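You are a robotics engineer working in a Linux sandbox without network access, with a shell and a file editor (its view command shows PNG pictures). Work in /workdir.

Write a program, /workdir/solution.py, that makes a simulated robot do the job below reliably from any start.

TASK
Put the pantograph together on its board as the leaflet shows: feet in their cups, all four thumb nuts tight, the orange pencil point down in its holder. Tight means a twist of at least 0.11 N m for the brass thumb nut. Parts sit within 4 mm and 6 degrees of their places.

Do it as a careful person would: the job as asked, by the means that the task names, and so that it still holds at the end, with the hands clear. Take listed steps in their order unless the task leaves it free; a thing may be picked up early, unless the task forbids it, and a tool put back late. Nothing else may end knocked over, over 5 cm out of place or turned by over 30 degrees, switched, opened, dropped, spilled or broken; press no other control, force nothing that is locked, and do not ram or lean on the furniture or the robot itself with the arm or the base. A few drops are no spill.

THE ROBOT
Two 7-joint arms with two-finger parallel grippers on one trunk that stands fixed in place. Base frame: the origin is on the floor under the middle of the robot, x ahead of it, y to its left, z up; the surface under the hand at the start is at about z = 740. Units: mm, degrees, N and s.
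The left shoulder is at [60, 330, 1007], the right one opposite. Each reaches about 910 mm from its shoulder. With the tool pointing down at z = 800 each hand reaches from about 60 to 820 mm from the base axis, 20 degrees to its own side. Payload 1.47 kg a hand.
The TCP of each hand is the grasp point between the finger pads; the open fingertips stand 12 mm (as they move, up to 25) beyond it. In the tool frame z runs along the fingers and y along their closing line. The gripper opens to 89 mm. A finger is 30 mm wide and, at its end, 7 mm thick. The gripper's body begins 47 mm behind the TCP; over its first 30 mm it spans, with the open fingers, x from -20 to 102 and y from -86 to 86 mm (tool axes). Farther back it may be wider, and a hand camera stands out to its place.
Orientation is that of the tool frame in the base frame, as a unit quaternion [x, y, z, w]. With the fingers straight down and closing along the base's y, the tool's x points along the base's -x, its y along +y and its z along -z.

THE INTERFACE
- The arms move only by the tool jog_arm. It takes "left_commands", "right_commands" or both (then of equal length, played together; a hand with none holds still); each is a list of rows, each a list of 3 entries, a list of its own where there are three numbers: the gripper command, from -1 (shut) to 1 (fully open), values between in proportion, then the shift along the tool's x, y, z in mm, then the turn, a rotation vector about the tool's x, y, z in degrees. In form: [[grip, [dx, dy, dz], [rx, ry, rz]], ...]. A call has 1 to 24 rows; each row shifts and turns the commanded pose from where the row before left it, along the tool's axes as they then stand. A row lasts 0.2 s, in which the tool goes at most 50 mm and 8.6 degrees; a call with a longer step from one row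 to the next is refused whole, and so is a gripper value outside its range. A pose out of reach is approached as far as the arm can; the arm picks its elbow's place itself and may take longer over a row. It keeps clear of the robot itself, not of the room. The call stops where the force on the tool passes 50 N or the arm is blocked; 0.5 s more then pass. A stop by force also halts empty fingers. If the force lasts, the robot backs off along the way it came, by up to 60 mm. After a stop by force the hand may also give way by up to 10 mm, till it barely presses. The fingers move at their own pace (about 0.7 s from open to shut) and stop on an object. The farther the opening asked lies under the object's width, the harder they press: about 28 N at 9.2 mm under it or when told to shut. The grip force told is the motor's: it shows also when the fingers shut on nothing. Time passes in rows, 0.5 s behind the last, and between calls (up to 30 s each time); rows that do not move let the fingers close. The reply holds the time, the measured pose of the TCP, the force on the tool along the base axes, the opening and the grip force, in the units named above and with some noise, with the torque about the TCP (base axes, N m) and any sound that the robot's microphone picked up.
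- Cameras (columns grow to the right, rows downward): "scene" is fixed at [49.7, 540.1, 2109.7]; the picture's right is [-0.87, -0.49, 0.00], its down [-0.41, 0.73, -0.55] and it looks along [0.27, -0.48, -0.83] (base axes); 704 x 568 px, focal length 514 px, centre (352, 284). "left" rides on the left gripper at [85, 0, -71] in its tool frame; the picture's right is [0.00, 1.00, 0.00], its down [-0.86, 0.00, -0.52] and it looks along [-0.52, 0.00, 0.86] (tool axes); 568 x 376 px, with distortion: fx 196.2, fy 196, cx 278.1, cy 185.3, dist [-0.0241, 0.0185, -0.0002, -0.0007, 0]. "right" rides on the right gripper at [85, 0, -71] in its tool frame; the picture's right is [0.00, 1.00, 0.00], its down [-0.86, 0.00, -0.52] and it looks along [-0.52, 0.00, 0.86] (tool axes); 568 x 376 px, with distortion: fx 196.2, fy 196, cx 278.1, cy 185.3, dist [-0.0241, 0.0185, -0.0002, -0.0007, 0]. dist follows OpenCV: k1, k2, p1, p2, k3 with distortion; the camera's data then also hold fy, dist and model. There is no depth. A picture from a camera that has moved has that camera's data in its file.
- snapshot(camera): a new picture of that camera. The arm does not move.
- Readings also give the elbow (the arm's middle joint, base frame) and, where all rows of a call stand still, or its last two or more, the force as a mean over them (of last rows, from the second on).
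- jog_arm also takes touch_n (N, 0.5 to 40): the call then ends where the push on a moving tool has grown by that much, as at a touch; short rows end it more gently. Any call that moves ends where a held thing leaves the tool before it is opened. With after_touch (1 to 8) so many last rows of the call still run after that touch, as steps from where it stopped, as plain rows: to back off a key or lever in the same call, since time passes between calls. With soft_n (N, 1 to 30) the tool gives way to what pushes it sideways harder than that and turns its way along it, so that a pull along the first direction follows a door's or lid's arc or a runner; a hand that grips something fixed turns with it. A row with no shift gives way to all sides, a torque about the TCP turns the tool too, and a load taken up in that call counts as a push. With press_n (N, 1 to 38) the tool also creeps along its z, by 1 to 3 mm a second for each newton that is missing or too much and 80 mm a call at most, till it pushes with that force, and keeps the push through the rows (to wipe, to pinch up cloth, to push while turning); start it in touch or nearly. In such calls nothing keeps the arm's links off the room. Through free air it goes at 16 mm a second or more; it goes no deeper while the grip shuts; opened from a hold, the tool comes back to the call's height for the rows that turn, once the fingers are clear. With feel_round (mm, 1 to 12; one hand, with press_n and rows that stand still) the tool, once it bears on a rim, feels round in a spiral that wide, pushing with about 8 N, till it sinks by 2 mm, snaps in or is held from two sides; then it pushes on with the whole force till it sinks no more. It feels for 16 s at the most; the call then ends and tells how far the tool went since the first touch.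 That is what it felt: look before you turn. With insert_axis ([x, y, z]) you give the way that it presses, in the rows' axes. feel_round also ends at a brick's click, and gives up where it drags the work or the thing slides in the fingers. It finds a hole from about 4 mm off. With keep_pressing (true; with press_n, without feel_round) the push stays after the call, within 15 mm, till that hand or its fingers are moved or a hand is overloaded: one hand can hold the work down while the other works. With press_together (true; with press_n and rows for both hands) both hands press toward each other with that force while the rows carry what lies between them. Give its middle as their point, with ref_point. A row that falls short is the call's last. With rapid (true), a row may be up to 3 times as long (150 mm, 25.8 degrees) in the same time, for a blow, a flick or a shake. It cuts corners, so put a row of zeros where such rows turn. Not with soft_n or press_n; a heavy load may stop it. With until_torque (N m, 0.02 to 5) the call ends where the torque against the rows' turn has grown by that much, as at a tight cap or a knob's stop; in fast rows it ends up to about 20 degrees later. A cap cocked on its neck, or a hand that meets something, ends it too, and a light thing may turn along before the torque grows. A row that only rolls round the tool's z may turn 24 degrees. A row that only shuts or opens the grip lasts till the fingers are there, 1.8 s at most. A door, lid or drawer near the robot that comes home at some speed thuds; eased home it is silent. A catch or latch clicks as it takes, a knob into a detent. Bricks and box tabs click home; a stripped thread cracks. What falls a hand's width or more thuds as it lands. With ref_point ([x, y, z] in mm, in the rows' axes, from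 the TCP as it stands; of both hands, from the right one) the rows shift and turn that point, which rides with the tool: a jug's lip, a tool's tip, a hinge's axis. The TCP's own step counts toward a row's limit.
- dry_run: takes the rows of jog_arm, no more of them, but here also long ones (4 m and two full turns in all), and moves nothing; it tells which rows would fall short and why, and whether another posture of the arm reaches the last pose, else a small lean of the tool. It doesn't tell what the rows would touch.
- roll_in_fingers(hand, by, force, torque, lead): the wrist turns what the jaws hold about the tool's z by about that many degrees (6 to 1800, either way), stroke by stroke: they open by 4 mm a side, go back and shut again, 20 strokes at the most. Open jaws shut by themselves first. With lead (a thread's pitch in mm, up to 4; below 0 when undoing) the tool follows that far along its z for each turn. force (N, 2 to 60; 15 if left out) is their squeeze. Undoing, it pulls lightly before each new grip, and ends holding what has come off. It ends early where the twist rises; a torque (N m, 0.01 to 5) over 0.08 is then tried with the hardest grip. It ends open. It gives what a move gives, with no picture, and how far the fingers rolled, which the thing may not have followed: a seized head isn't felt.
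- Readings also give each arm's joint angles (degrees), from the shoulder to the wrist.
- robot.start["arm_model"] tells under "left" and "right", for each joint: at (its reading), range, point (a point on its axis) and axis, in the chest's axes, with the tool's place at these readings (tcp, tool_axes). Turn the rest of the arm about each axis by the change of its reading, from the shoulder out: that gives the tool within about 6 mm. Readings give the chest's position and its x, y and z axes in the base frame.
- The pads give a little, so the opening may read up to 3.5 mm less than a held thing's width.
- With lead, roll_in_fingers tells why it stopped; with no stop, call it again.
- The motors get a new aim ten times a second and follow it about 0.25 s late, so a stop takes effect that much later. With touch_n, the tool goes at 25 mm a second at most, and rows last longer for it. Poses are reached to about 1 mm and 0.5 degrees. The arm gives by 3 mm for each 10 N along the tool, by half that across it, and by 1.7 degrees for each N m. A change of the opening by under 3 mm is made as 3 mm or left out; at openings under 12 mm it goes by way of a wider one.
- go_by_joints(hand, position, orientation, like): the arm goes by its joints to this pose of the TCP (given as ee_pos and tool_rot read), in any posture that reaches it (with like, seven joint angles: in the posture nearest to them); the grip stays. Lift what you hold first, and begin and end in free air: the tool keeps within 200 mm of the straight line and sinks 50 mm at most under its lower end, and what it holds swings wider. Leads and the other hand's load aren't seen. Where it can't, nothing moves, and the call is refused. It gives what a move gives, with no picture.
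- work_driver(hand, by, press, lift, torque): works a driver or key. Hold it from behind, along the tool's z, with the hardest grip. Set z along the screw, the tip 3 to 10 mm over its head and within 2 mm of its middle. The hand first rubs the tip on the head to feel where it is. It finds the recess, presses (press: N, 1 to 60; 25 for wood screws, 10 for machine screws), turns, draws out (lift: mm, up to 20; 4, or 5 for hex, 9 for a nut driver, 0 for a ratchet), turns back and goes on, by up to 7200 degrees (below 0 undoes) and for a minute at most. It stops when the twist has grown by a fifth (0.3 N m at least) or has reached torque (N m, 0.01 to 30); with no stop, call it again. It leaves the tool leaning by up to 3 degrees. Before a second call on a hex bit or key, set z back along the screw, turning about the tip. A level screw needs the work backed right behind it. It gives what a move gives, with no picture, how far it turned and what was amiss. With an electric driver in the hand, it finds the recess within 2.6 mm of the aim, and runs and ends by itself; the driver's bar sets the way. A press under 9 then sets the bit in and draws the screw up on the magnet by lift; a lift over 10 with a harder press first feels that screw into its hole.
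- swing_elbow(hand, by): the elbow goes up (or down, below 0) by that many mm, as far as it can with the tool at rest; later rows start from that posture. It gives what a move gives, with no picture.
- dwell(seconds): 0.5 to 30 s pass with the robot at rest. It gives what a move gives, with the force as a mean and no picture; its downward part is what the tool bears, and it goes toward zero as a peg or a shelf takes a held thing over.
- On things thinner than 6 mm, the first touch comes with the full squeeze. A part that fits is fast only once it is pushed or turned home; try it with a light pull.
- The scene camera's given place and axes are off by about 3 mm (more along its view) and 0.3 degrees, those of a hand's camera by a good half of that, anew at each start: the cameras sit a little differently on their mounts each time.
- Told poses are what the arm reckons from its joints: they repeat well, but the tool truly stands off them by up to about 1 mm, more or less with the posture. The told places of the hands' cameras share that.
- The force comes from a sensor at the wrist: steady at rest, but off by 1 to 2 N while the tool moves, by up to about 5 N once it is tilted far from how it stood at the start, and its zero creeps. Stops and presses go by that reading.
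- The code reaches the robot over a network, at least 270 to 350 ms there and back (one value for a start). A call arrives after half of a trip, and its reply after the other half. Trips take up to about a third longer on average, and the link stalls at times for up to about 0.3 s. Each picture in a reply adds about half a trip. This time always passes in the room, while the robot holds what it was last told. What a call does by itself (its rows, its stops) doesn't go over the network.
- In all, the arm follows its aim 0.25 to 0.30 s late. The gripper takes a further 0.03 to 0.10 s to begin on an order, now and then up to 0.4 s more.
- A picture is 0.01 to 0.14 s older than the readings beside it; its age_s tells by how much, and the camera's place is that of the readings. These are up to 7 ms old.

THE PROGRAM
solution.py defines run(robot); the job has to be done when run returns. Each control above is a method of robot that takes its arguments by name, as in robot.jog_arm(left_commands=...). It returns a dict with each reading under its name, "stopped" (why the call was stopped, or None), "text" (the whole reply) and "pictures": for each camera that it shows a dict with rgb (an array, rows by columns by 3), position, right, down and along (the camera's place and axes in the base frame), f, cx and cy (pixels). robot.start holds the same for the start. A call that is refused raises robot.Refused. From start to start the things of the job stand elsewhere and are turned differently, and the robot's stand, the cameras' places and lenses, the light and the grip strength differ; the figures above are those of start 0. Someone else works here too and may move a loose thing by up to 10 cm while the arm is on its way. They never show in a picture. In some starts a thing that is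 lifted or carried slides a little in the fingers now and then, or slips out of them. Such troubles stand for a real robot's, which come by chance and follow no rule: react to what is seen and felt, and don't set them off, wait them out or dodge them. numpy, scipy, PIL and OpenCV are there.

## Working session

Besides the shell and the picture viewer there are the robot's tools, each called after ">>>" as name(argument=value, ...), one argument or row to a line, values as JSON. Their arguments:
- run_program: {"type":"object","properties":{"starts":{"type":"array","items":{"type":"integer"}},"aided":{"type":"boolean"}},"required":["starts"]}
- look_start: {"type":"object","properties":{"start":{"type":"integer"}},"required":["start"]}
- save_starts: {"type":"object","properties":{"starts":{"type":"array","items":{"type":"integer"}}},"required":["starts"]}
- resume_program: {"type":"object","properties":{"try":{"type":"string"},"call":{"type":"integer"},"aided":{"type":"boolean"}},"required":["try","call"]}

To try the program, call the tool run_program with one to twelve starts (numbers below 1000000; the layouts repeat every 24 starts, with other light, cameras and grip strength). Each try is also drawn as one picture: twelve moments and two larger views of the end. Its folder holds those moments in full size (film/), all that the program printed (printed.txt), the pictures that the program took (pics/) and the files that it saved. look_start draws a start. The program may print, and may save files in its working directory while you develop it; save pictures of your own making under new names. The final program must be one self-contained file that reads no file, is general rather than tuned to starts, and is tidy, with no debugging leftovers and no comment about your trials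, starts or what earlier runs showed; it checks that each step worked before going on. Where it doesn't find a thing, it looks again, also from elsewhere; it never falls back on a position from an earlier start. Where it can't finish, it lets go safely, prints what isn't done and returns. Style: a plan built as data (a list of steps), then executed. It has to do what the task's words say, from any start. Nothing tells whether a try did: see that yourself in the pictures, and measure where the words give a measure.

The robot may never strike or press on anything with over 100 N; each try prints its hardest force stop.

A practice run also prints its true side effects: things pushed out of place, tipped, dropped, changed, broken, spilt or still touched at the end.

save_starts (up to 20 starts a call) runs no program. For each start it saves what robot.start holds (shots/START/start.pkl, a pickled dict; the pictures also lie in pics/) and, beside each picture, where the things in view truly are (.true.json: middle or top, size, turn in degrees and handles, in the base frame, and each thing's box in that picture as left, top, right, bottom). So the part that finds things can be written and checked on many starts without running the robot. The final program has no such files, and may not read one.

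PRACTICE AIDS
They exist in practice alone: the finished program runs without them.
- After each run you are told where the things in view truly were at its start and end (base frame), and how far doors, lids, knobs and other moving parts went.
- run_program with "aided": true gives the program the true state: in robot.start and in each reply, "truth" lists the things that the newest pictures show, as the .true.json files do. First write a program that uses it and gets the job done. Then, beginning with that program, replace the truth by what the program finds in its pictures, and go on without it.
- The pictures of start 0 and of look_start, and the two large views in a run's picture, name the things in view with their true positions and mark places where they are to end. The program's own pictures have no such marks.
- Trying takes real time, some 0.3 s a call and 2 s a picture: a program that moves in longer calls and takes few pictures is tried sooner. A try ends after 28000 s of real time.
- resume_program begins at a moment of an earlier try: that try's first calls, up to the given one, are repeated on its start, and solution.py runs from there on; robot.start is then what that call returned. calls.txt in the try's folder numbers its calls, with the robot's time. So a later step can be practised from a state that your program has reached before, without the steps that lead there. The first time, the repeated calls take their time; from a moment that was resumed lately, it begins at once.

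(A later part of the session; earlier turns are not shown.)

```bash
cd /workdir; cat src/40_arm.py; cat src/60_bars.py src/80_pencil.py src/90_plan.py
```

```text
# ---------------------------------------------------------------- moving

def pad_way(tool):
    """The way out of a grip: as near to straight up as the plane of the pads allows."""
    return unit(UP - tool.R[:, 1] * tool.R[2, 1])


def search_pattern(forward, spacing):
    """Level offsets to try one after the other: first none, and farthest along that way, in which the camera judges worst."""
    forward = unit(forward * [1.0, 1.0, 0.0])
    steps = ((0, 0), (-1, 0), (1, 0), (0, -1), (0, 1), (-2, 0), (2, 0), (-1, 1), (1, -1), (1, 1), (-1, -1))
    return [spacing * (along * forward + aside * np.cross(UP, forward)) for along, aside in steps]


class Arm:
    """One arm: turns wanted poses into rows and keeps its newest readings."""

    def __init__(self, robot, side):
        self.robot, self.side = robot, side
        self.asked, self.mount = 89.0, Pose()
        self.read(robot.start)
        self.aim = self.tool

    def read(self, reply):
        side = self.side
        self.reply = reply
        self.tool = Pose(reply[side + "_ee_pos"], Rotation.from_quat(reply[side + "_tool_rot"]).as_matrix())
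        self.force = np.array(reply[side + "_force"], float)
        self.torque = np.array(reply[side + "_ft_torque"], float)
        self.opening = float(reply[side + "_grip_width"])
        self.joints = np.array(reply[side + "_joint angles"], float)

    def row(self, start, end):
        step = start.inverse() @ end
        return [float(np.clip(self.asked / 44.5 - 1.0, -1.0, 1.0)), step.p.tolist(), turn_of(step.R).tolist()]

    def send(self, rows, end, **options):
        """Plays rows that lead to `end`; tells whether they all ran."""
        self.read(self.robot.jog_arm(**{self.side + "_commands": rows}, **options))
        self.aim = end
        self.resync()
        return not self.reply["stopped"]

    def follow(self, poses, **options):
        for first in range(0, len(poses), 24):
            batch = [self.aim] + poses[first:first + 24]
            if not self.send([self.row(a, b) for a, b in zip(batch, batch[1:])], batch[-1], **options):
                return False
        return True

    def line(self, start, goal, step=40.0):
        """Poses on the straight way, turning the way round that the wrist allows."""
        first = angles_of(start.R)
        change = wrap(angles_of(goal.R) - first)
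        if abs(change[0]) > 40.0:
            outward = [bearing(pose.p - SHOULDER[self.side]) for pose in (start, goal)]
            spins = [wrap(angles_of(pose.R)[0] - way) for pose, way in zip((start, goal), outward)]
            change[0] = spins[1] - spins[0] + outward[1] - outward[0]
        count = max(1, math.ceil(np.linalg.norm(goal.p - start.p) / step), math.ceil(np.abs(change).sum() / 8.4))
        return [Pose(start.p + (goal.p - start.p) * i / count, attitude(*(first + change * i / count)))
                for i in range(1, count + 1)]

    def move(self, goal, step=40.0, **options):
        return self.follow(self.line(self.aim, goal, step), **options)

    def travel(self, goal, relief, load=()):
        """Goes up, across and down to a pose, as low as the hand and the points it carries allow."""
        points = np.vstack([*hand_points(round(self.opening)), *load])
        least_bend = min(30.0, *posture(self.side, stack([self.aim, goal]))[2]) - 1.0
        height = min(self.aim.p[2], goal.p[2])
        for _ in range(8):
            up, over = (pose.raised(max(0.0, height - pose.p[2])) for pose in (self.aim, goal))
            across = [eased(self.side, pose, FULL_REACH, least_bend) for pose in [up] + self.line(up, over, 30.0)]
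            lack = 12.0 - relief.gap(stack(across), points, relief.wide).min()
            if lack < 0.0 or height > 1000.0:
                break
            height += lack + 3.0
        poses = [self.aim]
        for pose in self.line(self.aim, across[0], 20.0) + across + self.line(across[-1], goal, 20.0):
            if np.linalg.norm(pose.p - poses[-1].p) > 0.01 or np.abs(pose.R - poses[-1].R).max() > 1e-4:
                poses += self.line(poses[-1], pose, 48.0)
        twisted = np.cumsum(abs(np.diff(posture(self.side, stack(poses + [goal]))[1])))
        for stretch in np.unique(twisted // 45.0):
            part = [pose for pose, twist in zip(poses[1:] + [goal], twisted) if twist // 45.0 == stretch]
            if not self.follow(part) or self.correct(part[-1], 3.0) > 6.0:
                raise Trouble(f"the {self.side} hand did not get to {np.round(goal.p)}: {self.reply['stopped'] or 'out of reach'}")
            self.tidy()

    def jump(self, goal):
        """Goes by the joints, high over the table, into the posture with the elbow on top."""
        mirror = 1.0 if self.side == "right" else -1.0
        _, twist, bend, spin = posture(self.side, goal)
        like = [mirror * bearing(goal.p - SHOULDER[self.side]), 15.0, 0.0, 110.0, mirror * twist, bend, mirror * spin]
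        self.read(self.robot.go_by_joints(hand=self.side, position=goal.p.tolist(), like=[float(angle) for angle in like],
                                          orientation=Rotation.from_matrix(goal.R).as_quat().tolist()))
        self.aim = goal
        self.resync()

    def resync(self):
        if self.reply["stopped"] or np.linalg.norm(self.tool.p - self.aim.p) > 6.0:
            self.aim = self.tool

    def tidy(self):
        """Brings the elbow back on top: rows let it drift, until the shoulder runs out of travel."""
        aim = self.aim
        if 28.0 < abs(self.joints[2]) < 75.0 and self.joints[1] > 12.0:
            self.robot.swing_elbow(hand=self.side, by=250.0)
            self.rest()
            self.correct(aim, 2.0)
        elif abs(self.joints[2]) > 28.0:
            self.move(eased(self.side, aim.raised(max(0.0, SAFE_HEIGHT - aim.p[2]))))
            self.jump(self.aim)
            self.move(aim, 25.0)

    def correct(self, goal, within, tries=1):
        """Makes up for what the measured pose lacks of the goal; gives the distance that is left."""
        for _ in range(tries):
            if max(np.linalg.norm(goal.p - self.tool.p), 1.4 * np.linalg.norm(turn_of(goal.R @ self.tool.R.T))) < within:
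                break
            self.aim = self.tool
            self.follow(self.line(self.aim, goal, 8.0) + [goal] * 3)
        return np.linalg.norm(goal.p - self.tool.p)

    def settle(self, goal, within=0.25, tries=4):
        self.follow(self.line(self.aim, goal, 8.0) + [goal] * 3)
        self.correct(goal, within, tries)

    def lower(self, height, force=3.0):
        """Goes gently down to that height, on past what only rubs; gives the height at which the hand ends."""
        for _ in range(5):
            before = self.tool.p[2]
            if self.move(self.aim.raised(height - self.aim.p[2]), 1.5, touch_n=force) or before - self.tool.p[2] < 1.0:
                break
        return self.tool.p[2]

    def insert(self, goal, depth, spacing):
        """Comes down on a pose at the bottom of a fit that deep, trying round about; tells whether it got in."""
        for offset in search_pattern(goal.R[:, 0], spacing):
            self.settle(goal.shifted(offset).raised(depth + 3.0))
            left = self.lower(goal.p[2] - 2.5, 4.0) - goal.p[2]
            note("insert", offset, left, self.tool.p - goal.p, self.force)
            if left < 0.6 * depth:
                return True
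            self.move(self.aim.raised(depth + 4.0 - left), 4.0)
        return False

    def swing_back(self, goal, held):
        """Goes back to a pose by turning about the upright axis of what stands between the fingers; gives the angle."""
        now, then = self.aim @ held, goal @ held
        angle = (then.yaw - now.yaw + 20.0) % 360.0 - 20.0
        self.follow([now.shifted((then.p - now.p) * share) @ spun(UP * angle * share) @ held.inverse()
                     for share in np.linspace(0.0, 1.0, math.ceil(abs(angle) / 8.01) + 1)[1:]] + [goal])
        self.tidy()
        self.correct(goal, 1.1)
        return angle

    def grip(self, opening):
        self.asked = opening
        self.send([self.row(self.aim, self.aim)], self.aim)
        return self.opening

    def withdraw(self, opening):
        self.grip(opening)
        self.move(self.aim.shifted(30.0 * pad_way(self.tool)), 10.0, touch_n=8.0)

    def rest(self):
        self.read(self.robot.dwell(seconds=0.5))

    def look(self):
        self.rest()
        return View(self.robot.snapshot(camera=self.side)["pictures"][self.side], self.tool, self.opening, self.mount)

    def facing(self, point, distance, swing, high, lean=0.0):
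        """A tool pose that has the point `high` degrees above the middle of the picture, from about that far.

        The hand is spun by `swing` from having its camera outward, and leans outward as far as the reach asks.
        """
        for lean in np.arange(lean, lean + 31.0, 5.0):
            R = attitude(bearing(point - SHOULDER[self.side]), lean) @ turn(-UP * swing)
            sight = R @ turn([0.0, high - CAMERA_TILT, 0.0]) @ UP
            tool = Pose(point - sight * distance - R @ CAMERA_IN_TOOL, R)
            if posture(self.side, tool)[0] < EASY_REACH:
                break
        return eased(self.side, tool)


# ---------------------------------------------------------------- the bars

def spanning(first, second, offset=0.0):
    """The pose of a level bar with two of its points over these; `offset` is their middle along it."""
    return Pose((first + second) / 2.0, turn(UP * bearing(second - first))) @ Pose([-offset, 0.0, 0.0])


def bar_place(kind, where):
    """Where a bar belongs, going by what it is to rest on; `where` gives the pose of a kind of thing."""
    if kind in (RED, GREEN):
        board = where(BOARD)
        return spanning(*board([PIVOT, APEX] if kind is RED else [TRACER, BLUE_JOINT])).raised(17.0)
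    red, green = where(RED), where(GREEN)
    if kind is BLUE:
        return spanning(red([110, 0, 0]), green([55, 0, 0]), -55.0).raised(6.0)
    return spanning(green([-55, 0, 0]), red([0, 0, 0])).raised(6.0)


def misfit(kind, pose, place):
    """How far the worse end of a bar is from its place: sideways, and in height."""
    ends = box((12.0 - kind.half, kind.half - 12.0), (0,), (0,))
    way = -1 if kind is YELLOW and pose.R[:, 0] @ place.R[:, 0] < 0 else 1
    miss = pose(ends)[::way] - place(ends)
    return np.linalg.norm(miss[:, :2], axis=1).max(), abs(miss[:, 2]).max()


def sighted(bench, thing, views):
    """Where these pictures show a thing whose place is known, with their own small error."""
    shown = [view.without(bench.movables(thing)) for view in views]
    pose, share = fit(thing.kind, thing.pose, shown, (1.5, 1.5, 1.5, 0, 0, 0.3), (3, 2, 1.5, 1.5))
    return pose if share > 0.4 else thing.pose


def turned_like(place, pose):
    """The place, end for end if the pose has it that way round."""
    return place @ spun(UP * 180.0 * (place.R[:, 0] @ pose.R[:, 0] < 0))


def seat_bar(bench, kind, doubt):
    thing, clear = bench.parts[kind], 3.0 + {RED: 15.0, GREEN: 3.0, BLUE: 18.0, YELLOW: 18.0}[kind]
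    planned = bench.fetch(thing, bar_place(kind, bench.where), doubt)
    hold, arm = bench.hold, bench.hold.arm
    views = bench.sight_over(planned.raised(clear + 22.0), 30.0)
    place = turned_like(bar_place(kind, lambda other: sighted(bench, bench.things[other], views)), planned)
    arm.move(hold.tool_for(place).raised(clear + 22.0))
    for offset in search_pattern(place.R[:, 0], 1.3):
        tool = hold.tool_for(place).shifted(offset)
        arm.settle(tool.raised(clear))
        left = arm.lower(tool.p[2] - 2.0) - tool.p[2]
        f = arm.force, arm.torque
        hold.gauge([arm.look()])
        note("seat", kind.name, offset, left, misfit(kind, thing.pose, place), arm.tool.p - tool.p, *f)
        if misfit(kind, thing.pose, place)[1] < min(4.0, clear - 3.6):
            return bench.let_go()
        arm.move(arm.aim.raised(clear + 4.0), 4.0)
    raise Trouble(f"the {kind.name} does not go down in its place")


def bar_seated(bench, kind, look):
    thing = bench.parts[kind]
    views = bench.inspect(bar_place(kind, bench.where).p, BAR_LOOKS[look])
    place = bar_place(kind, bench.where)
    board = sighted(bench, bench.board, views)
    above = [bench.parts[other] for other in (BLUE, YELLOW) if other is not kind] + bench.nuts
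    guesses = [turned_like(place, thing.pose), thing.pose]
    pose, share = best_fit(kind, guesses, [view.without(above) for view in views], (3, 3, 3, 2, 3, 2))
    thing.pose = bench.board.pose @ board.inverse() @ pose
    aside, high = misfit(kind, thing.pose, place)
    note("check", kind.name, share, aside, high, place.inverse()(thing.pose(box((12.0 - kind.half, kind.half - 12.0), (0,), (0,)))).ravel(), board.p - bench.board.pose.p)
    if share < 0.4 or aside > 3.5 or high > (2.0 if kind in (RED, GREEN) else 4.0):
        return False
    bench.seat(thing, flat(*thing.pose.p[:2], place.p[2], thing.pose.yaw))
    return True


# ---------------------------------------------------------------- the pencil

HOLDER_DEPTH = 40.0


def in_holder(blue):
    """The pencil's pose with its point on the board, in the blue bar's holder."""
    return Pose((*blue([110.0, 0.0, 0.0])[:2], BOARD_TOP))


def seat_pencil(bench, doubt):
    planned = bench.fetch(bench.parts[PENCIL], in_holder(bench.where(BLUE)), doubt)
    views = bench.sight_over(planned.raised(HOLDER_DEPTH + 14.0), 26.0)
    arm = bench.hold.arm
    tool = bench.hold.tool_for(Pose(in_holder(sighted(bench, bench.parts[BLUE], views)).p, planned.R))
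    arm.move(tool.raised(HOLDER_DEPTH + 14.0))
    if not arm.insert(tool, HOLDER_DEPTH, 2.5):
        raise Trouble("the pencil does not go into its holder")
    bench.let_go()


def pencil_seated(bench, look):
    views = bench.inspect(in_holder(bench.where(BLUE))(70.0 * UP), BAR_LOOKS[look])
    thing, place = bench.parts[PENCIL], in_holder(bench.where(BLUE))
    holder = Thing(HOLDER, place)
    pose, share = best_fit(PENCIL, [place, place.raised(10.0)], [view.without([holder]) for view in views], (2, 2, 4, 2, 2, 0))
    note("pencil_seated", share, pose.p - place.p, pose)
    if share > 0.4:
        thing.pose = pose
    return share > 0.4 and np.linalg.norm(pose(20.0 * UP) - place(20.0 * UP)) < 4.0 and pose.tilt < 6.0


# ---------------------------------------------------------------- the plan

Step = collections.namedtuple("Step", "words action check what")
STUDS = (("the red bar's middle stud", RED_JOINT, RED, 0.0), ("the red bar's end stud", APEX, RED, 110.0),
         ("the green bar's tracer stud", TRACER, GREEN, -55.0), ("the green bar's foot stud", BLUE_JOINT, GREEN, 55.0))
ATTEMPTS = 14
FIRST_STEP = Step("find the board and the parts", Bench.survey, Bench.surveyed, ())


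def assembly_steps(board):
    """The leaflet's steps. The farthest nut comes last, when the frame is stiff enough for a leaning hand."""
    steps = [Step(f"set the {kind.name} in its place", seat_bar, bar_seated, (kind,)) for kind in (RED, GREEN, BLUE, YELLOW)]
    for words, _, *stud in sorted(STUDS, key=lambda stud: min(np.linalg.norm(board(stud[1]) - at) for at in SHOULDER.values())):
        steps += [Step(f"set a nut on {words}", start_nut, nut_on_stud, stud),
                  Step(f"tighten the nut on {words}", tighten_nut, nut_down, stud)]
    return steps + [Step("set the pencil in its holder", seat_pencil, pencil_seated, ())]


def carry_out(robot, bench, step):
    """Tries a step until a look, or a second one from elsewhere, shows it done; gives what is wrong, if anything."""
    wrong = None
    for attempt in range(ATTEMPTS):
        try:
            if wrong:
                bench.recover()
            if attempt % 3 == 2 and bench.board.pose:
                bench.review()
            step.action(bench, *step.what, min(1.5 * attempt, 6.0))
            if any(step.check(bench, *step.what, look) for look in range(2)):
                return None
            wrong = "the pictures do not show it done"
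        except (Trouble, robot.Refused) as trouble:
            wrong = str(trouble)
        note("RETRY", step.words, wrong)
    return wrong


def assemble(robot, bench):
    """Makes the plan and works through it; gives the report."""
    wrong = carry_out(robot, bench, FIRST_STEP)
    if wrong:
        return f"Could not {FIRST_STEP.words}: {wrong}. Nothing is put together."
    plan = assembly_steps(bench.board.pose)
    for number, step in enumerate(plan):
        wrong = carry_out(robot, bench, step)
        if wrong:
            return f"Could not {step.words}: {wrong}. Not done: " + "; ".join(later.words for later in plan[number:]) + "."
    return "The pantograph is put together."


def run(robot):
    bench = Bench(robot)
    print(assemble(robot, bench))
    try:
        bench.recover()
        for side in SHOULDER:
            bench.park(side)
    except (Trouble, robot.Refused) as trouble:
        print(f"The hands are not at rest: {trouble}.")
```

```bash
cd /workdir; cat src/50_bench.py
```

```text
# ---------------------------------------------------------------- looking and handling

SURVEY = {"left": ((545, 420), (685, 400), (685, 130), (545, 110)),
          "right": ((535, -120), (685, -100), (695, -340), (535, -360))}
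REST = {"left": Pose((550, 490, SAFE_HEIGHT), attitude(18, 5)), "right": Pose((550, -490, SAFE_HEIGHT), attitude(-18, 5))}
GAUGE_LOOKS = ((230, 80, 5), (230, 0, 0, 25), (230, -80, 5))
BAR_LOOKS = (((205, 75, 5), (195, 0, -5), (205, -75, 5)), ((230, -45, 0), (230, 10, 0, 15), (230, 55, 0)))
NUT_LOOKS = (((155, 105, 0), (155, 0, 0), (155, -105, 0)), ((175, -70, 0), (175, 15, 0, 15), (175, 70, 0)))
NUT_ON_GROUND, NUT_ON_BAR = TABLE + 15.0, TABLE + 43.0
RELAY_PRICE = 5.0


def levelled(pose, pitch_limit, roll_limit):
    """The pose without such small tilts as a resting thing does not have."""
    yaw, pitch, roll = Rotation.from_matrix(pose.R).as_euler("ZYX", degrees=True)
    angles = [yaw, pitch * (abs(pitch) > pitch_limit), roll * (abs(roll) > roll_limit)]
    return Pose(pose.p, Rotation.from_euler("ZYX", angles, degrees=True).as_matrix())


def resting(pose, views, relief):
    """A nut's pose, set square on the ground where the pictures and the ground allow no other way to lie."""
    heights = relief.height(ring(12.0, 0.0) + pose.p, relief.top).clip(TABLE)
    for tilt, height in ((0.0, 10.0), (180.0, 6.0)):
        if abs(pose.tilt - tilt) < (25.0 if np.ptp(heights) < 1.0 else 9.0):
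            ground = min(heights, key=lambda ground: abs(ground + height - pose.p[2]))
            if abs(ground + height - pose.p[2]) < 3.0:
                return fit(NUT, Pose((*pose.p[:2], ground + height), turn([tilt, 0, 0])), views, (2, 2, 0, 0, 0, 0))[0]
    return pose


class Hold:
    """A thing in a hand: the number of the grip, and the thing's pose in the tool's frame."""

    def __init__(self, arm, thing, number):
        self.arm, self.thing, self.number, self.grips = arm, thing, number, GRIPS[thing.kind]
        planned, held = self.grips.tools[number].inverse(), arm.tool.inverse() @ thing.pose
        if thing.kind.half:
            axis = held.R[:, np.argmax(abs(planned.R[1]))]
            parallel = np.array([0.0, np.sign(axis[1]), 0.0])
        else:
            axis = held.R[:, 2]
            parallel = unit(axis * [1.0, 0.0, 1.0])
        centred = (held.p[0], planned.p[1], held.p[2])
        self.pose = Pose(centred, turn(np.degrees(np.cross(axis, parallel))) @ held.R)

    def tool_for(self, pose):
        return pose @ self.pose.inverse()

    def masked(self, views):
        return [view.without([Thing(self.thing.kind, view.tool @ self.pose)]) for view in views]

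    def gauge(self, views):
        """Takes the thing's pose in the fingers anew from pictures, as it may have slid."""
        kind, held, views = self.thing.kind, self.pose, [view.from_tool() for view in views]
        slack = abs(held.R.T) @ np.array([[3.0, 0.3, 1.5], [0.2, 1.0, 0.1]] if kind.half else [[0.8, 0.4, 1.5], [0.0, 2.0, 0.0]]).T
        pose, support = fit(kind, held, views, slack.T.ravel(), (4, 3, 2, 1.5, 1.5))
        if support < 0.65:
            guesses = [held.shifted(-self.arm.tool.R[2] * [slid, 0, slid]) for slid in (0, 3, 6)]
            guesses += [held.shifted([slid, 0, 0]) for slid in (-8, 8)]
            guesses += [held.turned([0, angle, 0], np.array([0, 0, 18.0])) for angle in (-8, 8)]
            other, better = best_fit(kind, guesses, views, slack.T.ravel() * (5.0 if kind.half else 1.5))
            if better > max(support + 0.1, 0.45):
                pose, support = other, better
        if kind is NUT:                             # it is too small for one camera to tell its distance
            pose = Pose(CAMERA_IN_TOOL + unit(pose.p - CAMERA_IN_TOOL) * np.linalg.norm(held.p - CAMERA_IN_TOOL), pose.R)
        if support > 0.35:
            self.pose = pose
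        self.thing.pose = self.arm.tool @ self.pose
        if self.arm.opening < self.grips.widths[self.number] - 4.0 or kind.half and support < 0.35:
            raise Trouble(f"the {kind.name} is not in the fingers as it was")


class Bench:
    """The two arms, and what is known of the things on the table."""

    def __init__(self, robot):
        self.arms = {side: Arm(robot, side) for side in SHOULDER}
        self.parked, self.hold = set(), None
        self.backdrop = np.full(FIELD.shape[:2], TABLE + 140.0, np.float32)
        self.board, self.trays, self.nuts, self.fitted = Thing(BOARD), [], [], {}
        self.parts = {kind: Thing(kind) for kind in (RED, GREEN, BLUE, YELLOW, PENCIL)}
        self.things, self.seated = {BOARD: self.board, **self.parts}, [self.board]
        self.chance = np.random.default_rng(0)

    def where(self, kind):
        return self.things[kind].pose

    def movables(self, *but):
        return [thing for thing in [*self.parts.values(), *self.nuts] if thing.pose and thing not in but]

    def relief(self, *but):
        return Relief([self.board] * bool(self.board.pose) + self.trays + self.movables(*but), self.backdrop)

    def seat(self, thing, pose):
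        """Takes a thing as part of the pantograph from now on."""
        thing.pose = pose
        self.seated += [thing] * (thing not in self.seated)

    def park(self, side):
        if side not in self.parked:
            self.arms[side].travel(REST[side], self.relief())
            self.parked.add(side)

    def arm(self, side):
        """That arm, with the other one out of its way."""
        self.park("left" if side == "right" else "right")
        self.parked.discard(side)
        return self.arms[side]

    def nearer(self, point):
        """The hand to look at a point with: the one at work, unless the other is much nearer."""
        return min(SHOULDER, key=lambda side: np.linalg.norm(point - SHOULDER[side]) + 60.0 * (side in self.parked))

    def look_from(self, side, point, stands):
        """Pictures of a point, one from each stand as `Arm.facing` takes it."""
        arm, relief, views = self.arm(side), self.relief(), []
        if arm.asked < 89.0:
            arm.grip(89.0)
        for stand in stands:
            tool = arm.facing(point, *stand)
            lack = 15.0 - relief.gap(stack([tool]), np.vstack(hand_points(89)), relief.wide)[0]
            arm.travel(eased(side, tool.raised(max(0.0, lack))), relief)
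            views.append(arm.look())
        return views

    def sweep(self, side):
        """Pictures of that hand's half of the table."""
        self.park(side)
        arm, views = self.arm(side), []
        arm.grip(89.0)
        for x, y in SURVEY[side]:
            arm.jump(Pose((x, y, SAFE_HEIGHT + 5.0), attitude(0.0, CAMERA_TILT)))
            views.append(arm.look())
        return views

    def survey(self, doubt):
        """Finds the board, gauges each camera's seat on it, and finds all the rest."""
        for side, arm in self.arms.items():
            arm.jump(REST[side])
            self.parked.add(side)
        pictures = {side: self.sweep(side) for side in SURVEY}
        views = pictures["left"] + pictures["right"]
        board = find_board(BOARD, views)
        for side in ("right", "left"):
            if board is None:
                raise Trouble("the board is not to be seen")
            own = pictures[side] + self.look_from(side, board([-30, 0, 0]), GAUGE_LOOKS)
            board, share, seat = fit(BOARD, board, own, (3, 3, 0.3, 0, 0, 1), (6, 4, 3, 2, 1.5), (2, 2, 3, 0.25, 0.25, 0.25))
            if share < 0.3:
                raise Trouble("the board is not where it seemed to be")
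            self.arms[side].mount = self.arms[side].mount @ seat
        self.board.pose, self.trays, self.backdrop = board, find_trays(views, board), find_backdrop(views, board)
        self.take_stock(views)

    def surveyed(self, look):
        return any(thing.pose for thing in self.parts.values())

    def take_stock(self, views):
        """Finds all that is not yet part of the pantograph."""
        for kind, thing in self.parts.items():
            if thing not in self.seated:
                thing.pose = find_pencil(views) if kind is PENCIL else find_bar(kind, views)
        self.nuts = [nut for nut in self.nuts if nut in self.fitted.values()]
        self.nuts += [Thing(NUT, Pose(spot)) for spot in self.nut_spots(views)]

    def review(self):
        """Looks the whole table over again."""
        views = self.sweep("left") + self.sweep("right")
        found = find_board(self.whole(), views)
        if found and not self.board_shift(views):
            self.shift_board(found @ self.board.pose.inverse())
        self.take_stock(views)

    def whole(self):
        """The looks of the board with all that sits on it."""
        back = self.board.pose.inverse()
        pieces = [Piece((back @ thing.pose)(piece.points), piece.tone) for thing in self.seated for piece in thing.kind.solids]
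        plain = [piece for piece in pieces if piece.tone not in ("other", "brass")]
        return Kind("pantograph", plain, [piece for piece in pieces if piece not in plain])

    def board_shift(self, views):
        """The move from where the board is thought to be to where pictures show it; None if they don't."""
        views = [view.without(self.movables(*self.seated)) for view in views]
        pose, share = fit(self.whole(), self.board.pose, views, (6, 6, 1.5, 0, 0, 1.5), (12, 8, 5, 3, 2, 1.5))
        return flat(*pose.p[:2], self.board.pose.p[2], pose.yaw) @ self.board.pose.inverse() if share > 0.35 else None

    def shift_board(self, shift):
        for thing in self.seated:
            thing.pose = shift @ thing.pose

    def inspect(self, point, stands):
        """Pictures of a point on the board. The board slides easily, so its place is taken anew from them."""
        views = self.look_from(self.nearer(point), point, stands)
        shift = self.board_shift(views)
        note("inspect", shift and shift(point) - point, shift and shift.yaw)
        if shift and np.linalg.norm(shift(point) - point) > 1.2:
            self.shift_board(shift)
        return views

    def loose_nut(self, near, doubt):
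        """A nut that is on no stud yet, the nearer to that point the better."""
        if all(nut in self.seated or not nut.pose for nut in self.nuts):
            self.review()
        loose = [nut for nut in self.nuts if nut.pose and nut not in self.seated]
        loose = loose[:4 - sum(thing.kind is NUT for thing in self.seated)]
        if not loose:
            raise Trouble("no loose nut is to be seen")
        return min(loose, key=lambda nut: np.linalg.norm(nut.pose.p - near) + 100.0 * doubt * self.chance.random())

    def for_nuts(self, views, z):
        """The pictures without the known things that may hide a nut at that height, or look like one."""
        known = [thing for thing in self.movables() if z < NUT_ON_BAR or thing.kind not in (RED, GREEN, BLUE)]
        return [view.without(known + [Thing(SOCKET, self.trays[0].pose)]) for view in views]

    def nut_spots(self, views):
        """Places that look like a nut and are none of the known ones, clearest first."""
        support = Relief(self.seated, self.backdrop * (self.backdrop < TABLE + 20.0))        # the leaflet pictures nuts too
        known, spots = [nut.pose.p for nut in self.nuts if nut.pose], []
        found = [item for z in (NUT_ON_GROUND, NUT_ON_BAR) for item in brass_spots(self.for_nuts(views, z), z)]
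        for _, spot in sorted(found, key=lambda item: -item[0]):
            borne = support.height(spot, support.easy) > spot[2] - 20.0
            if borne and all(np.linalg.norm((spot - other)[:2]) > 20.0 for other in known + spots):
                spots.append(spot)
        return spots

    def search(self, thing, views):
        """The thing's pose in these pictures, if they show it."""
        if thing.kind is PENCIL:
            return find_pencil(views)
        if thing.kind is not NUT:
            pose = find_bar(thing.kind, views)
            return pose and levelled(pose, 2.0, 10.0)
        last, thing.pose = thing.pose.p, None
        spots = [spot for spot in self.nut_spots(views) if np.linalg.norm(spot - last) < 150.0]
        if not spots:
            return None
        spot = spots[np.argmin(np.linalg.norm(spots - last, axis=1) + 20.0 * np.arange(len(spots)))]
        if np.linalg.norm((spot - last)[:2]) > 45.0:
            return Pose(spot)
        views = self.for_nuts(views, spot[2])
        pose = find_nut(views, spot)
        return pose and resting(pose, views, self.relief())

    def locate(self, thing):
        """Finds a thing anew: where it was last seen, else anywhere on the table. Gives the close pictures."""
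        for look in (0, 0, 1):
            if not thing.pose and thing.kind is not NUT:
                self.review()
            if thing.pose:
                middle = thing.pose(thing.kind.corners).mean(0)
                views = self.look_from(self.nearer(middle), middle, (NUT_LOOKS if thing.kind is NUT else BAR_LOOKS)[look])
                thing.pose = self.search(thing, views)
                if thing.pose and np.linalg.norm(thing.pose(thing.kind.corners).mean(0) - middle) < 30.0:
                    return views
        raise Trouble(f"the {thing.kind.name} is not to be found")

    def reach(self, arm, thing, grip, opening, views, others):
        """Puts the open fingers round a thing, after a last look from close by in which `others` may hide it."""
        kind, tool = thing.kind, thing.pose @ grip
        arm.grip(opening)
        arm.travel(tool.shifted(40.0 * pad_way(tool)), self.relief())
        close = arm.look().without(others)
        if fit(kind, thing.pose, [close], (2, 2, 1, 1, 1, 1))[1] < 0.35:
            raise Trouble(f"the {kind.name} is no longer where it was")
        slack = (2, 2, 1, 0, 0.3, 1) if kind.half else (2, 2, 0.2, 0, 0, 0)
        thing.pose, _ = fit(kind, thing.pose, [close] * 2 + [view.without(others) for view in views], slack)
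        tool = thing.pose @ grip
        arm.settle(tool.shifted(28.0 * pad_way(tool)), 0.5)
        if not arm.move(tool, 5.0, touch_n=4.0) and np.linalg.norm(arm.tool.p - tool.p) > 1.5:
            raise Trouble(f"something is in the way of the fingers at the {kind.name}")
        arm.settle(tool, 0.5, 1)

    def pick(self, thing, side, number, tool, views):
        """Takes a thing with that grip."""
        arm, grips = self.arm(side), GRIPS[thing.kind]
        thing.pose = tool @ grips.tools[number].inverse()
        self.reach(arm, thing, grips.tools[number], grips.openings[number], views, self.movables(thing))
        hold = Hold(arm, thing, number)
        if not -3.0 < arm.grip(0.0) - grips.widths[number] < 2.0:
            raise Trouble(f"the fingers did not close on the {thing.kind.name} as they should")
        self.hold = hold
        if not arm.move(arm.aim.raised(grips.lift), 6.0):
            raise Trouble(f"the {thing.kind.name} did not come up: {arm.reply['stopped']}")
        hold.gauge([arm.look()])

    def carry(self, pose):
        hold = self.hold
        try:
            hold.arm.travel(hold.tool_for(pose), self.relief(hold.thing), [hold.pose(hold.thing.kind.points)])
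        finally:
            hold.thing.pose = hold.arm.tool @ hold.pose

    def sight_over(self, pose, aside):
        """Two pictures with the held thing to either side of a pose, and with that thing left out of them."""
        views = []
        for way in (-1.0, 1.0):
            self.carry(pose.shifted(way * aside * self.hold.tool_for(pose).R[:, 1]))
            views.append(self.hold.arm.look())
        self.hold.gauge(views)
        return self.hold.masked(views)

    def let_go(self):
        hold, self.hold = self.hold, None
        hold.thing.pose = hold.arm.tool @ hold.pose
        hold.arm.withdraw(hold.grips.openings[hold.number])

    def put_down(self, pose):
        hold, arm = self.hold, self.hold.arm
        self.carry(pose.raised(14.0))
        hold.gauge([arm.look()])
        arm.move(hold.tool_for(pose).raised(10.0))
        arm.move(hold.tool_for(pose).raised(-1.0), 1.5, touch_n=2.5)
        self.let_go()

    def coax(self, thing, doubt):
        """Pushes a thing that no hand can grip toward more open ground, with the shut fingertips."""
        relief = self.relief()
        side, start, shift = best_push(thing, relief, self.relief(thing), (1.0 + doubt) * self.chance.random(24))
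        arm = self.arm(side)
        arm.grip(0.0)
        arm.travel(start.raised(30.0), relief)
        arm.settle(start.raised(20.0), 0.5, 1)
        if not arm.move(start.raised(-6.0), 2.0, touch_n=2.5):
            arm.move(arm.aim.raised(-1.5))
        note("coax", shift, side, start, arm.tool, arm.force)
        arm.move(arm.aim.shifted(shift), 3.0, touch_n=4.5)
        note("coax", arm.tool, arm.force)
        arm.move(arm.aim.shifted(30.0 * UP - 0.1 * shift), 10.0)
        thing.pose = thing.pose.shifted(shift / 2.0)

    def fetch(self, thing, place, doubt):
        """Gets a thing into a hand so that it can be set in that place, putting it down for a new grip if need be.

        Gives the place, turned as the grip has it. The more `doubt`, the more the choice strays from the best grip.
        """
        grips = GRIPS[thing.kind]
        for _ in range(6):
            views = self.locate(thing)
            relief = self.relief(thing)
            picks, tools, wanted, ends = {}, {}, {}, {}
            for side in SHOULDER:
                picks[side], tools[side] = grips.costs(side, thing.pose, relief)
                wanted[side], ends[side] = grips.costs(side, place, relief)
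                picks[side] += doubt * self.chance.random(len(grips.prices))
                wanted[side] += grips.prices + grips.preferences
            cost, side = min(((picks[side] + wanted[side]).min(), side) for side in SHOULDER)
            number, stop = (picks[side] + wanted[side]).argmin(), None
            if thing.kind is NUT and thing.pose.tilt > 0.1:
                cost = np.inf
            if cost > RELAY_PRICE:
                relay = grips.relay(relief, picks, wanted)
                if relay[0] + RELAY_PRICE < cost:
                    cost, side, number, stop = relay
            if not np.isfinite(min(map(np.min, wanted.values()))):
                raise Trouble(f"no hand can bring the {thing.kind.name} to its place")
            if not np.isfinite(cost):
                self.coax(thing, doubt)
                continue
            self.pick(thing, side, number, tools[side][number], views)
            if stop is None:
                return ends[side][number] @ grips.tools[number].inverse()
            self.put_down(stop)
        raise Trouble(f"the {thing.kind.name} does not come to lie as it should")

    def recover(self):
        """Sets down whatever a hand holds, in a free place if it can, and lifts the hands clear."""
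        hold = self.hold
        if hold and hold.arm.opening > 3.0:
            try:
                self.put_down(hold.grips.free_place(self.relief(hold.thing), hold.arm.side, hold.number))
            except Trouble:
                hold.arm.move(hold.arm.aim.raised(TABLE + 20.0 - hold.arm.aim.p[2]), 4.0, touch_n=3.0)
        if self.hold:
            self.let_go()
        for side, arm in self.arms.items():
            if side not in self.parked and arm.asked < 89.0 and not hold:
                arm.withdraw(max(arm.asked, arm.opening + 12.0))
```

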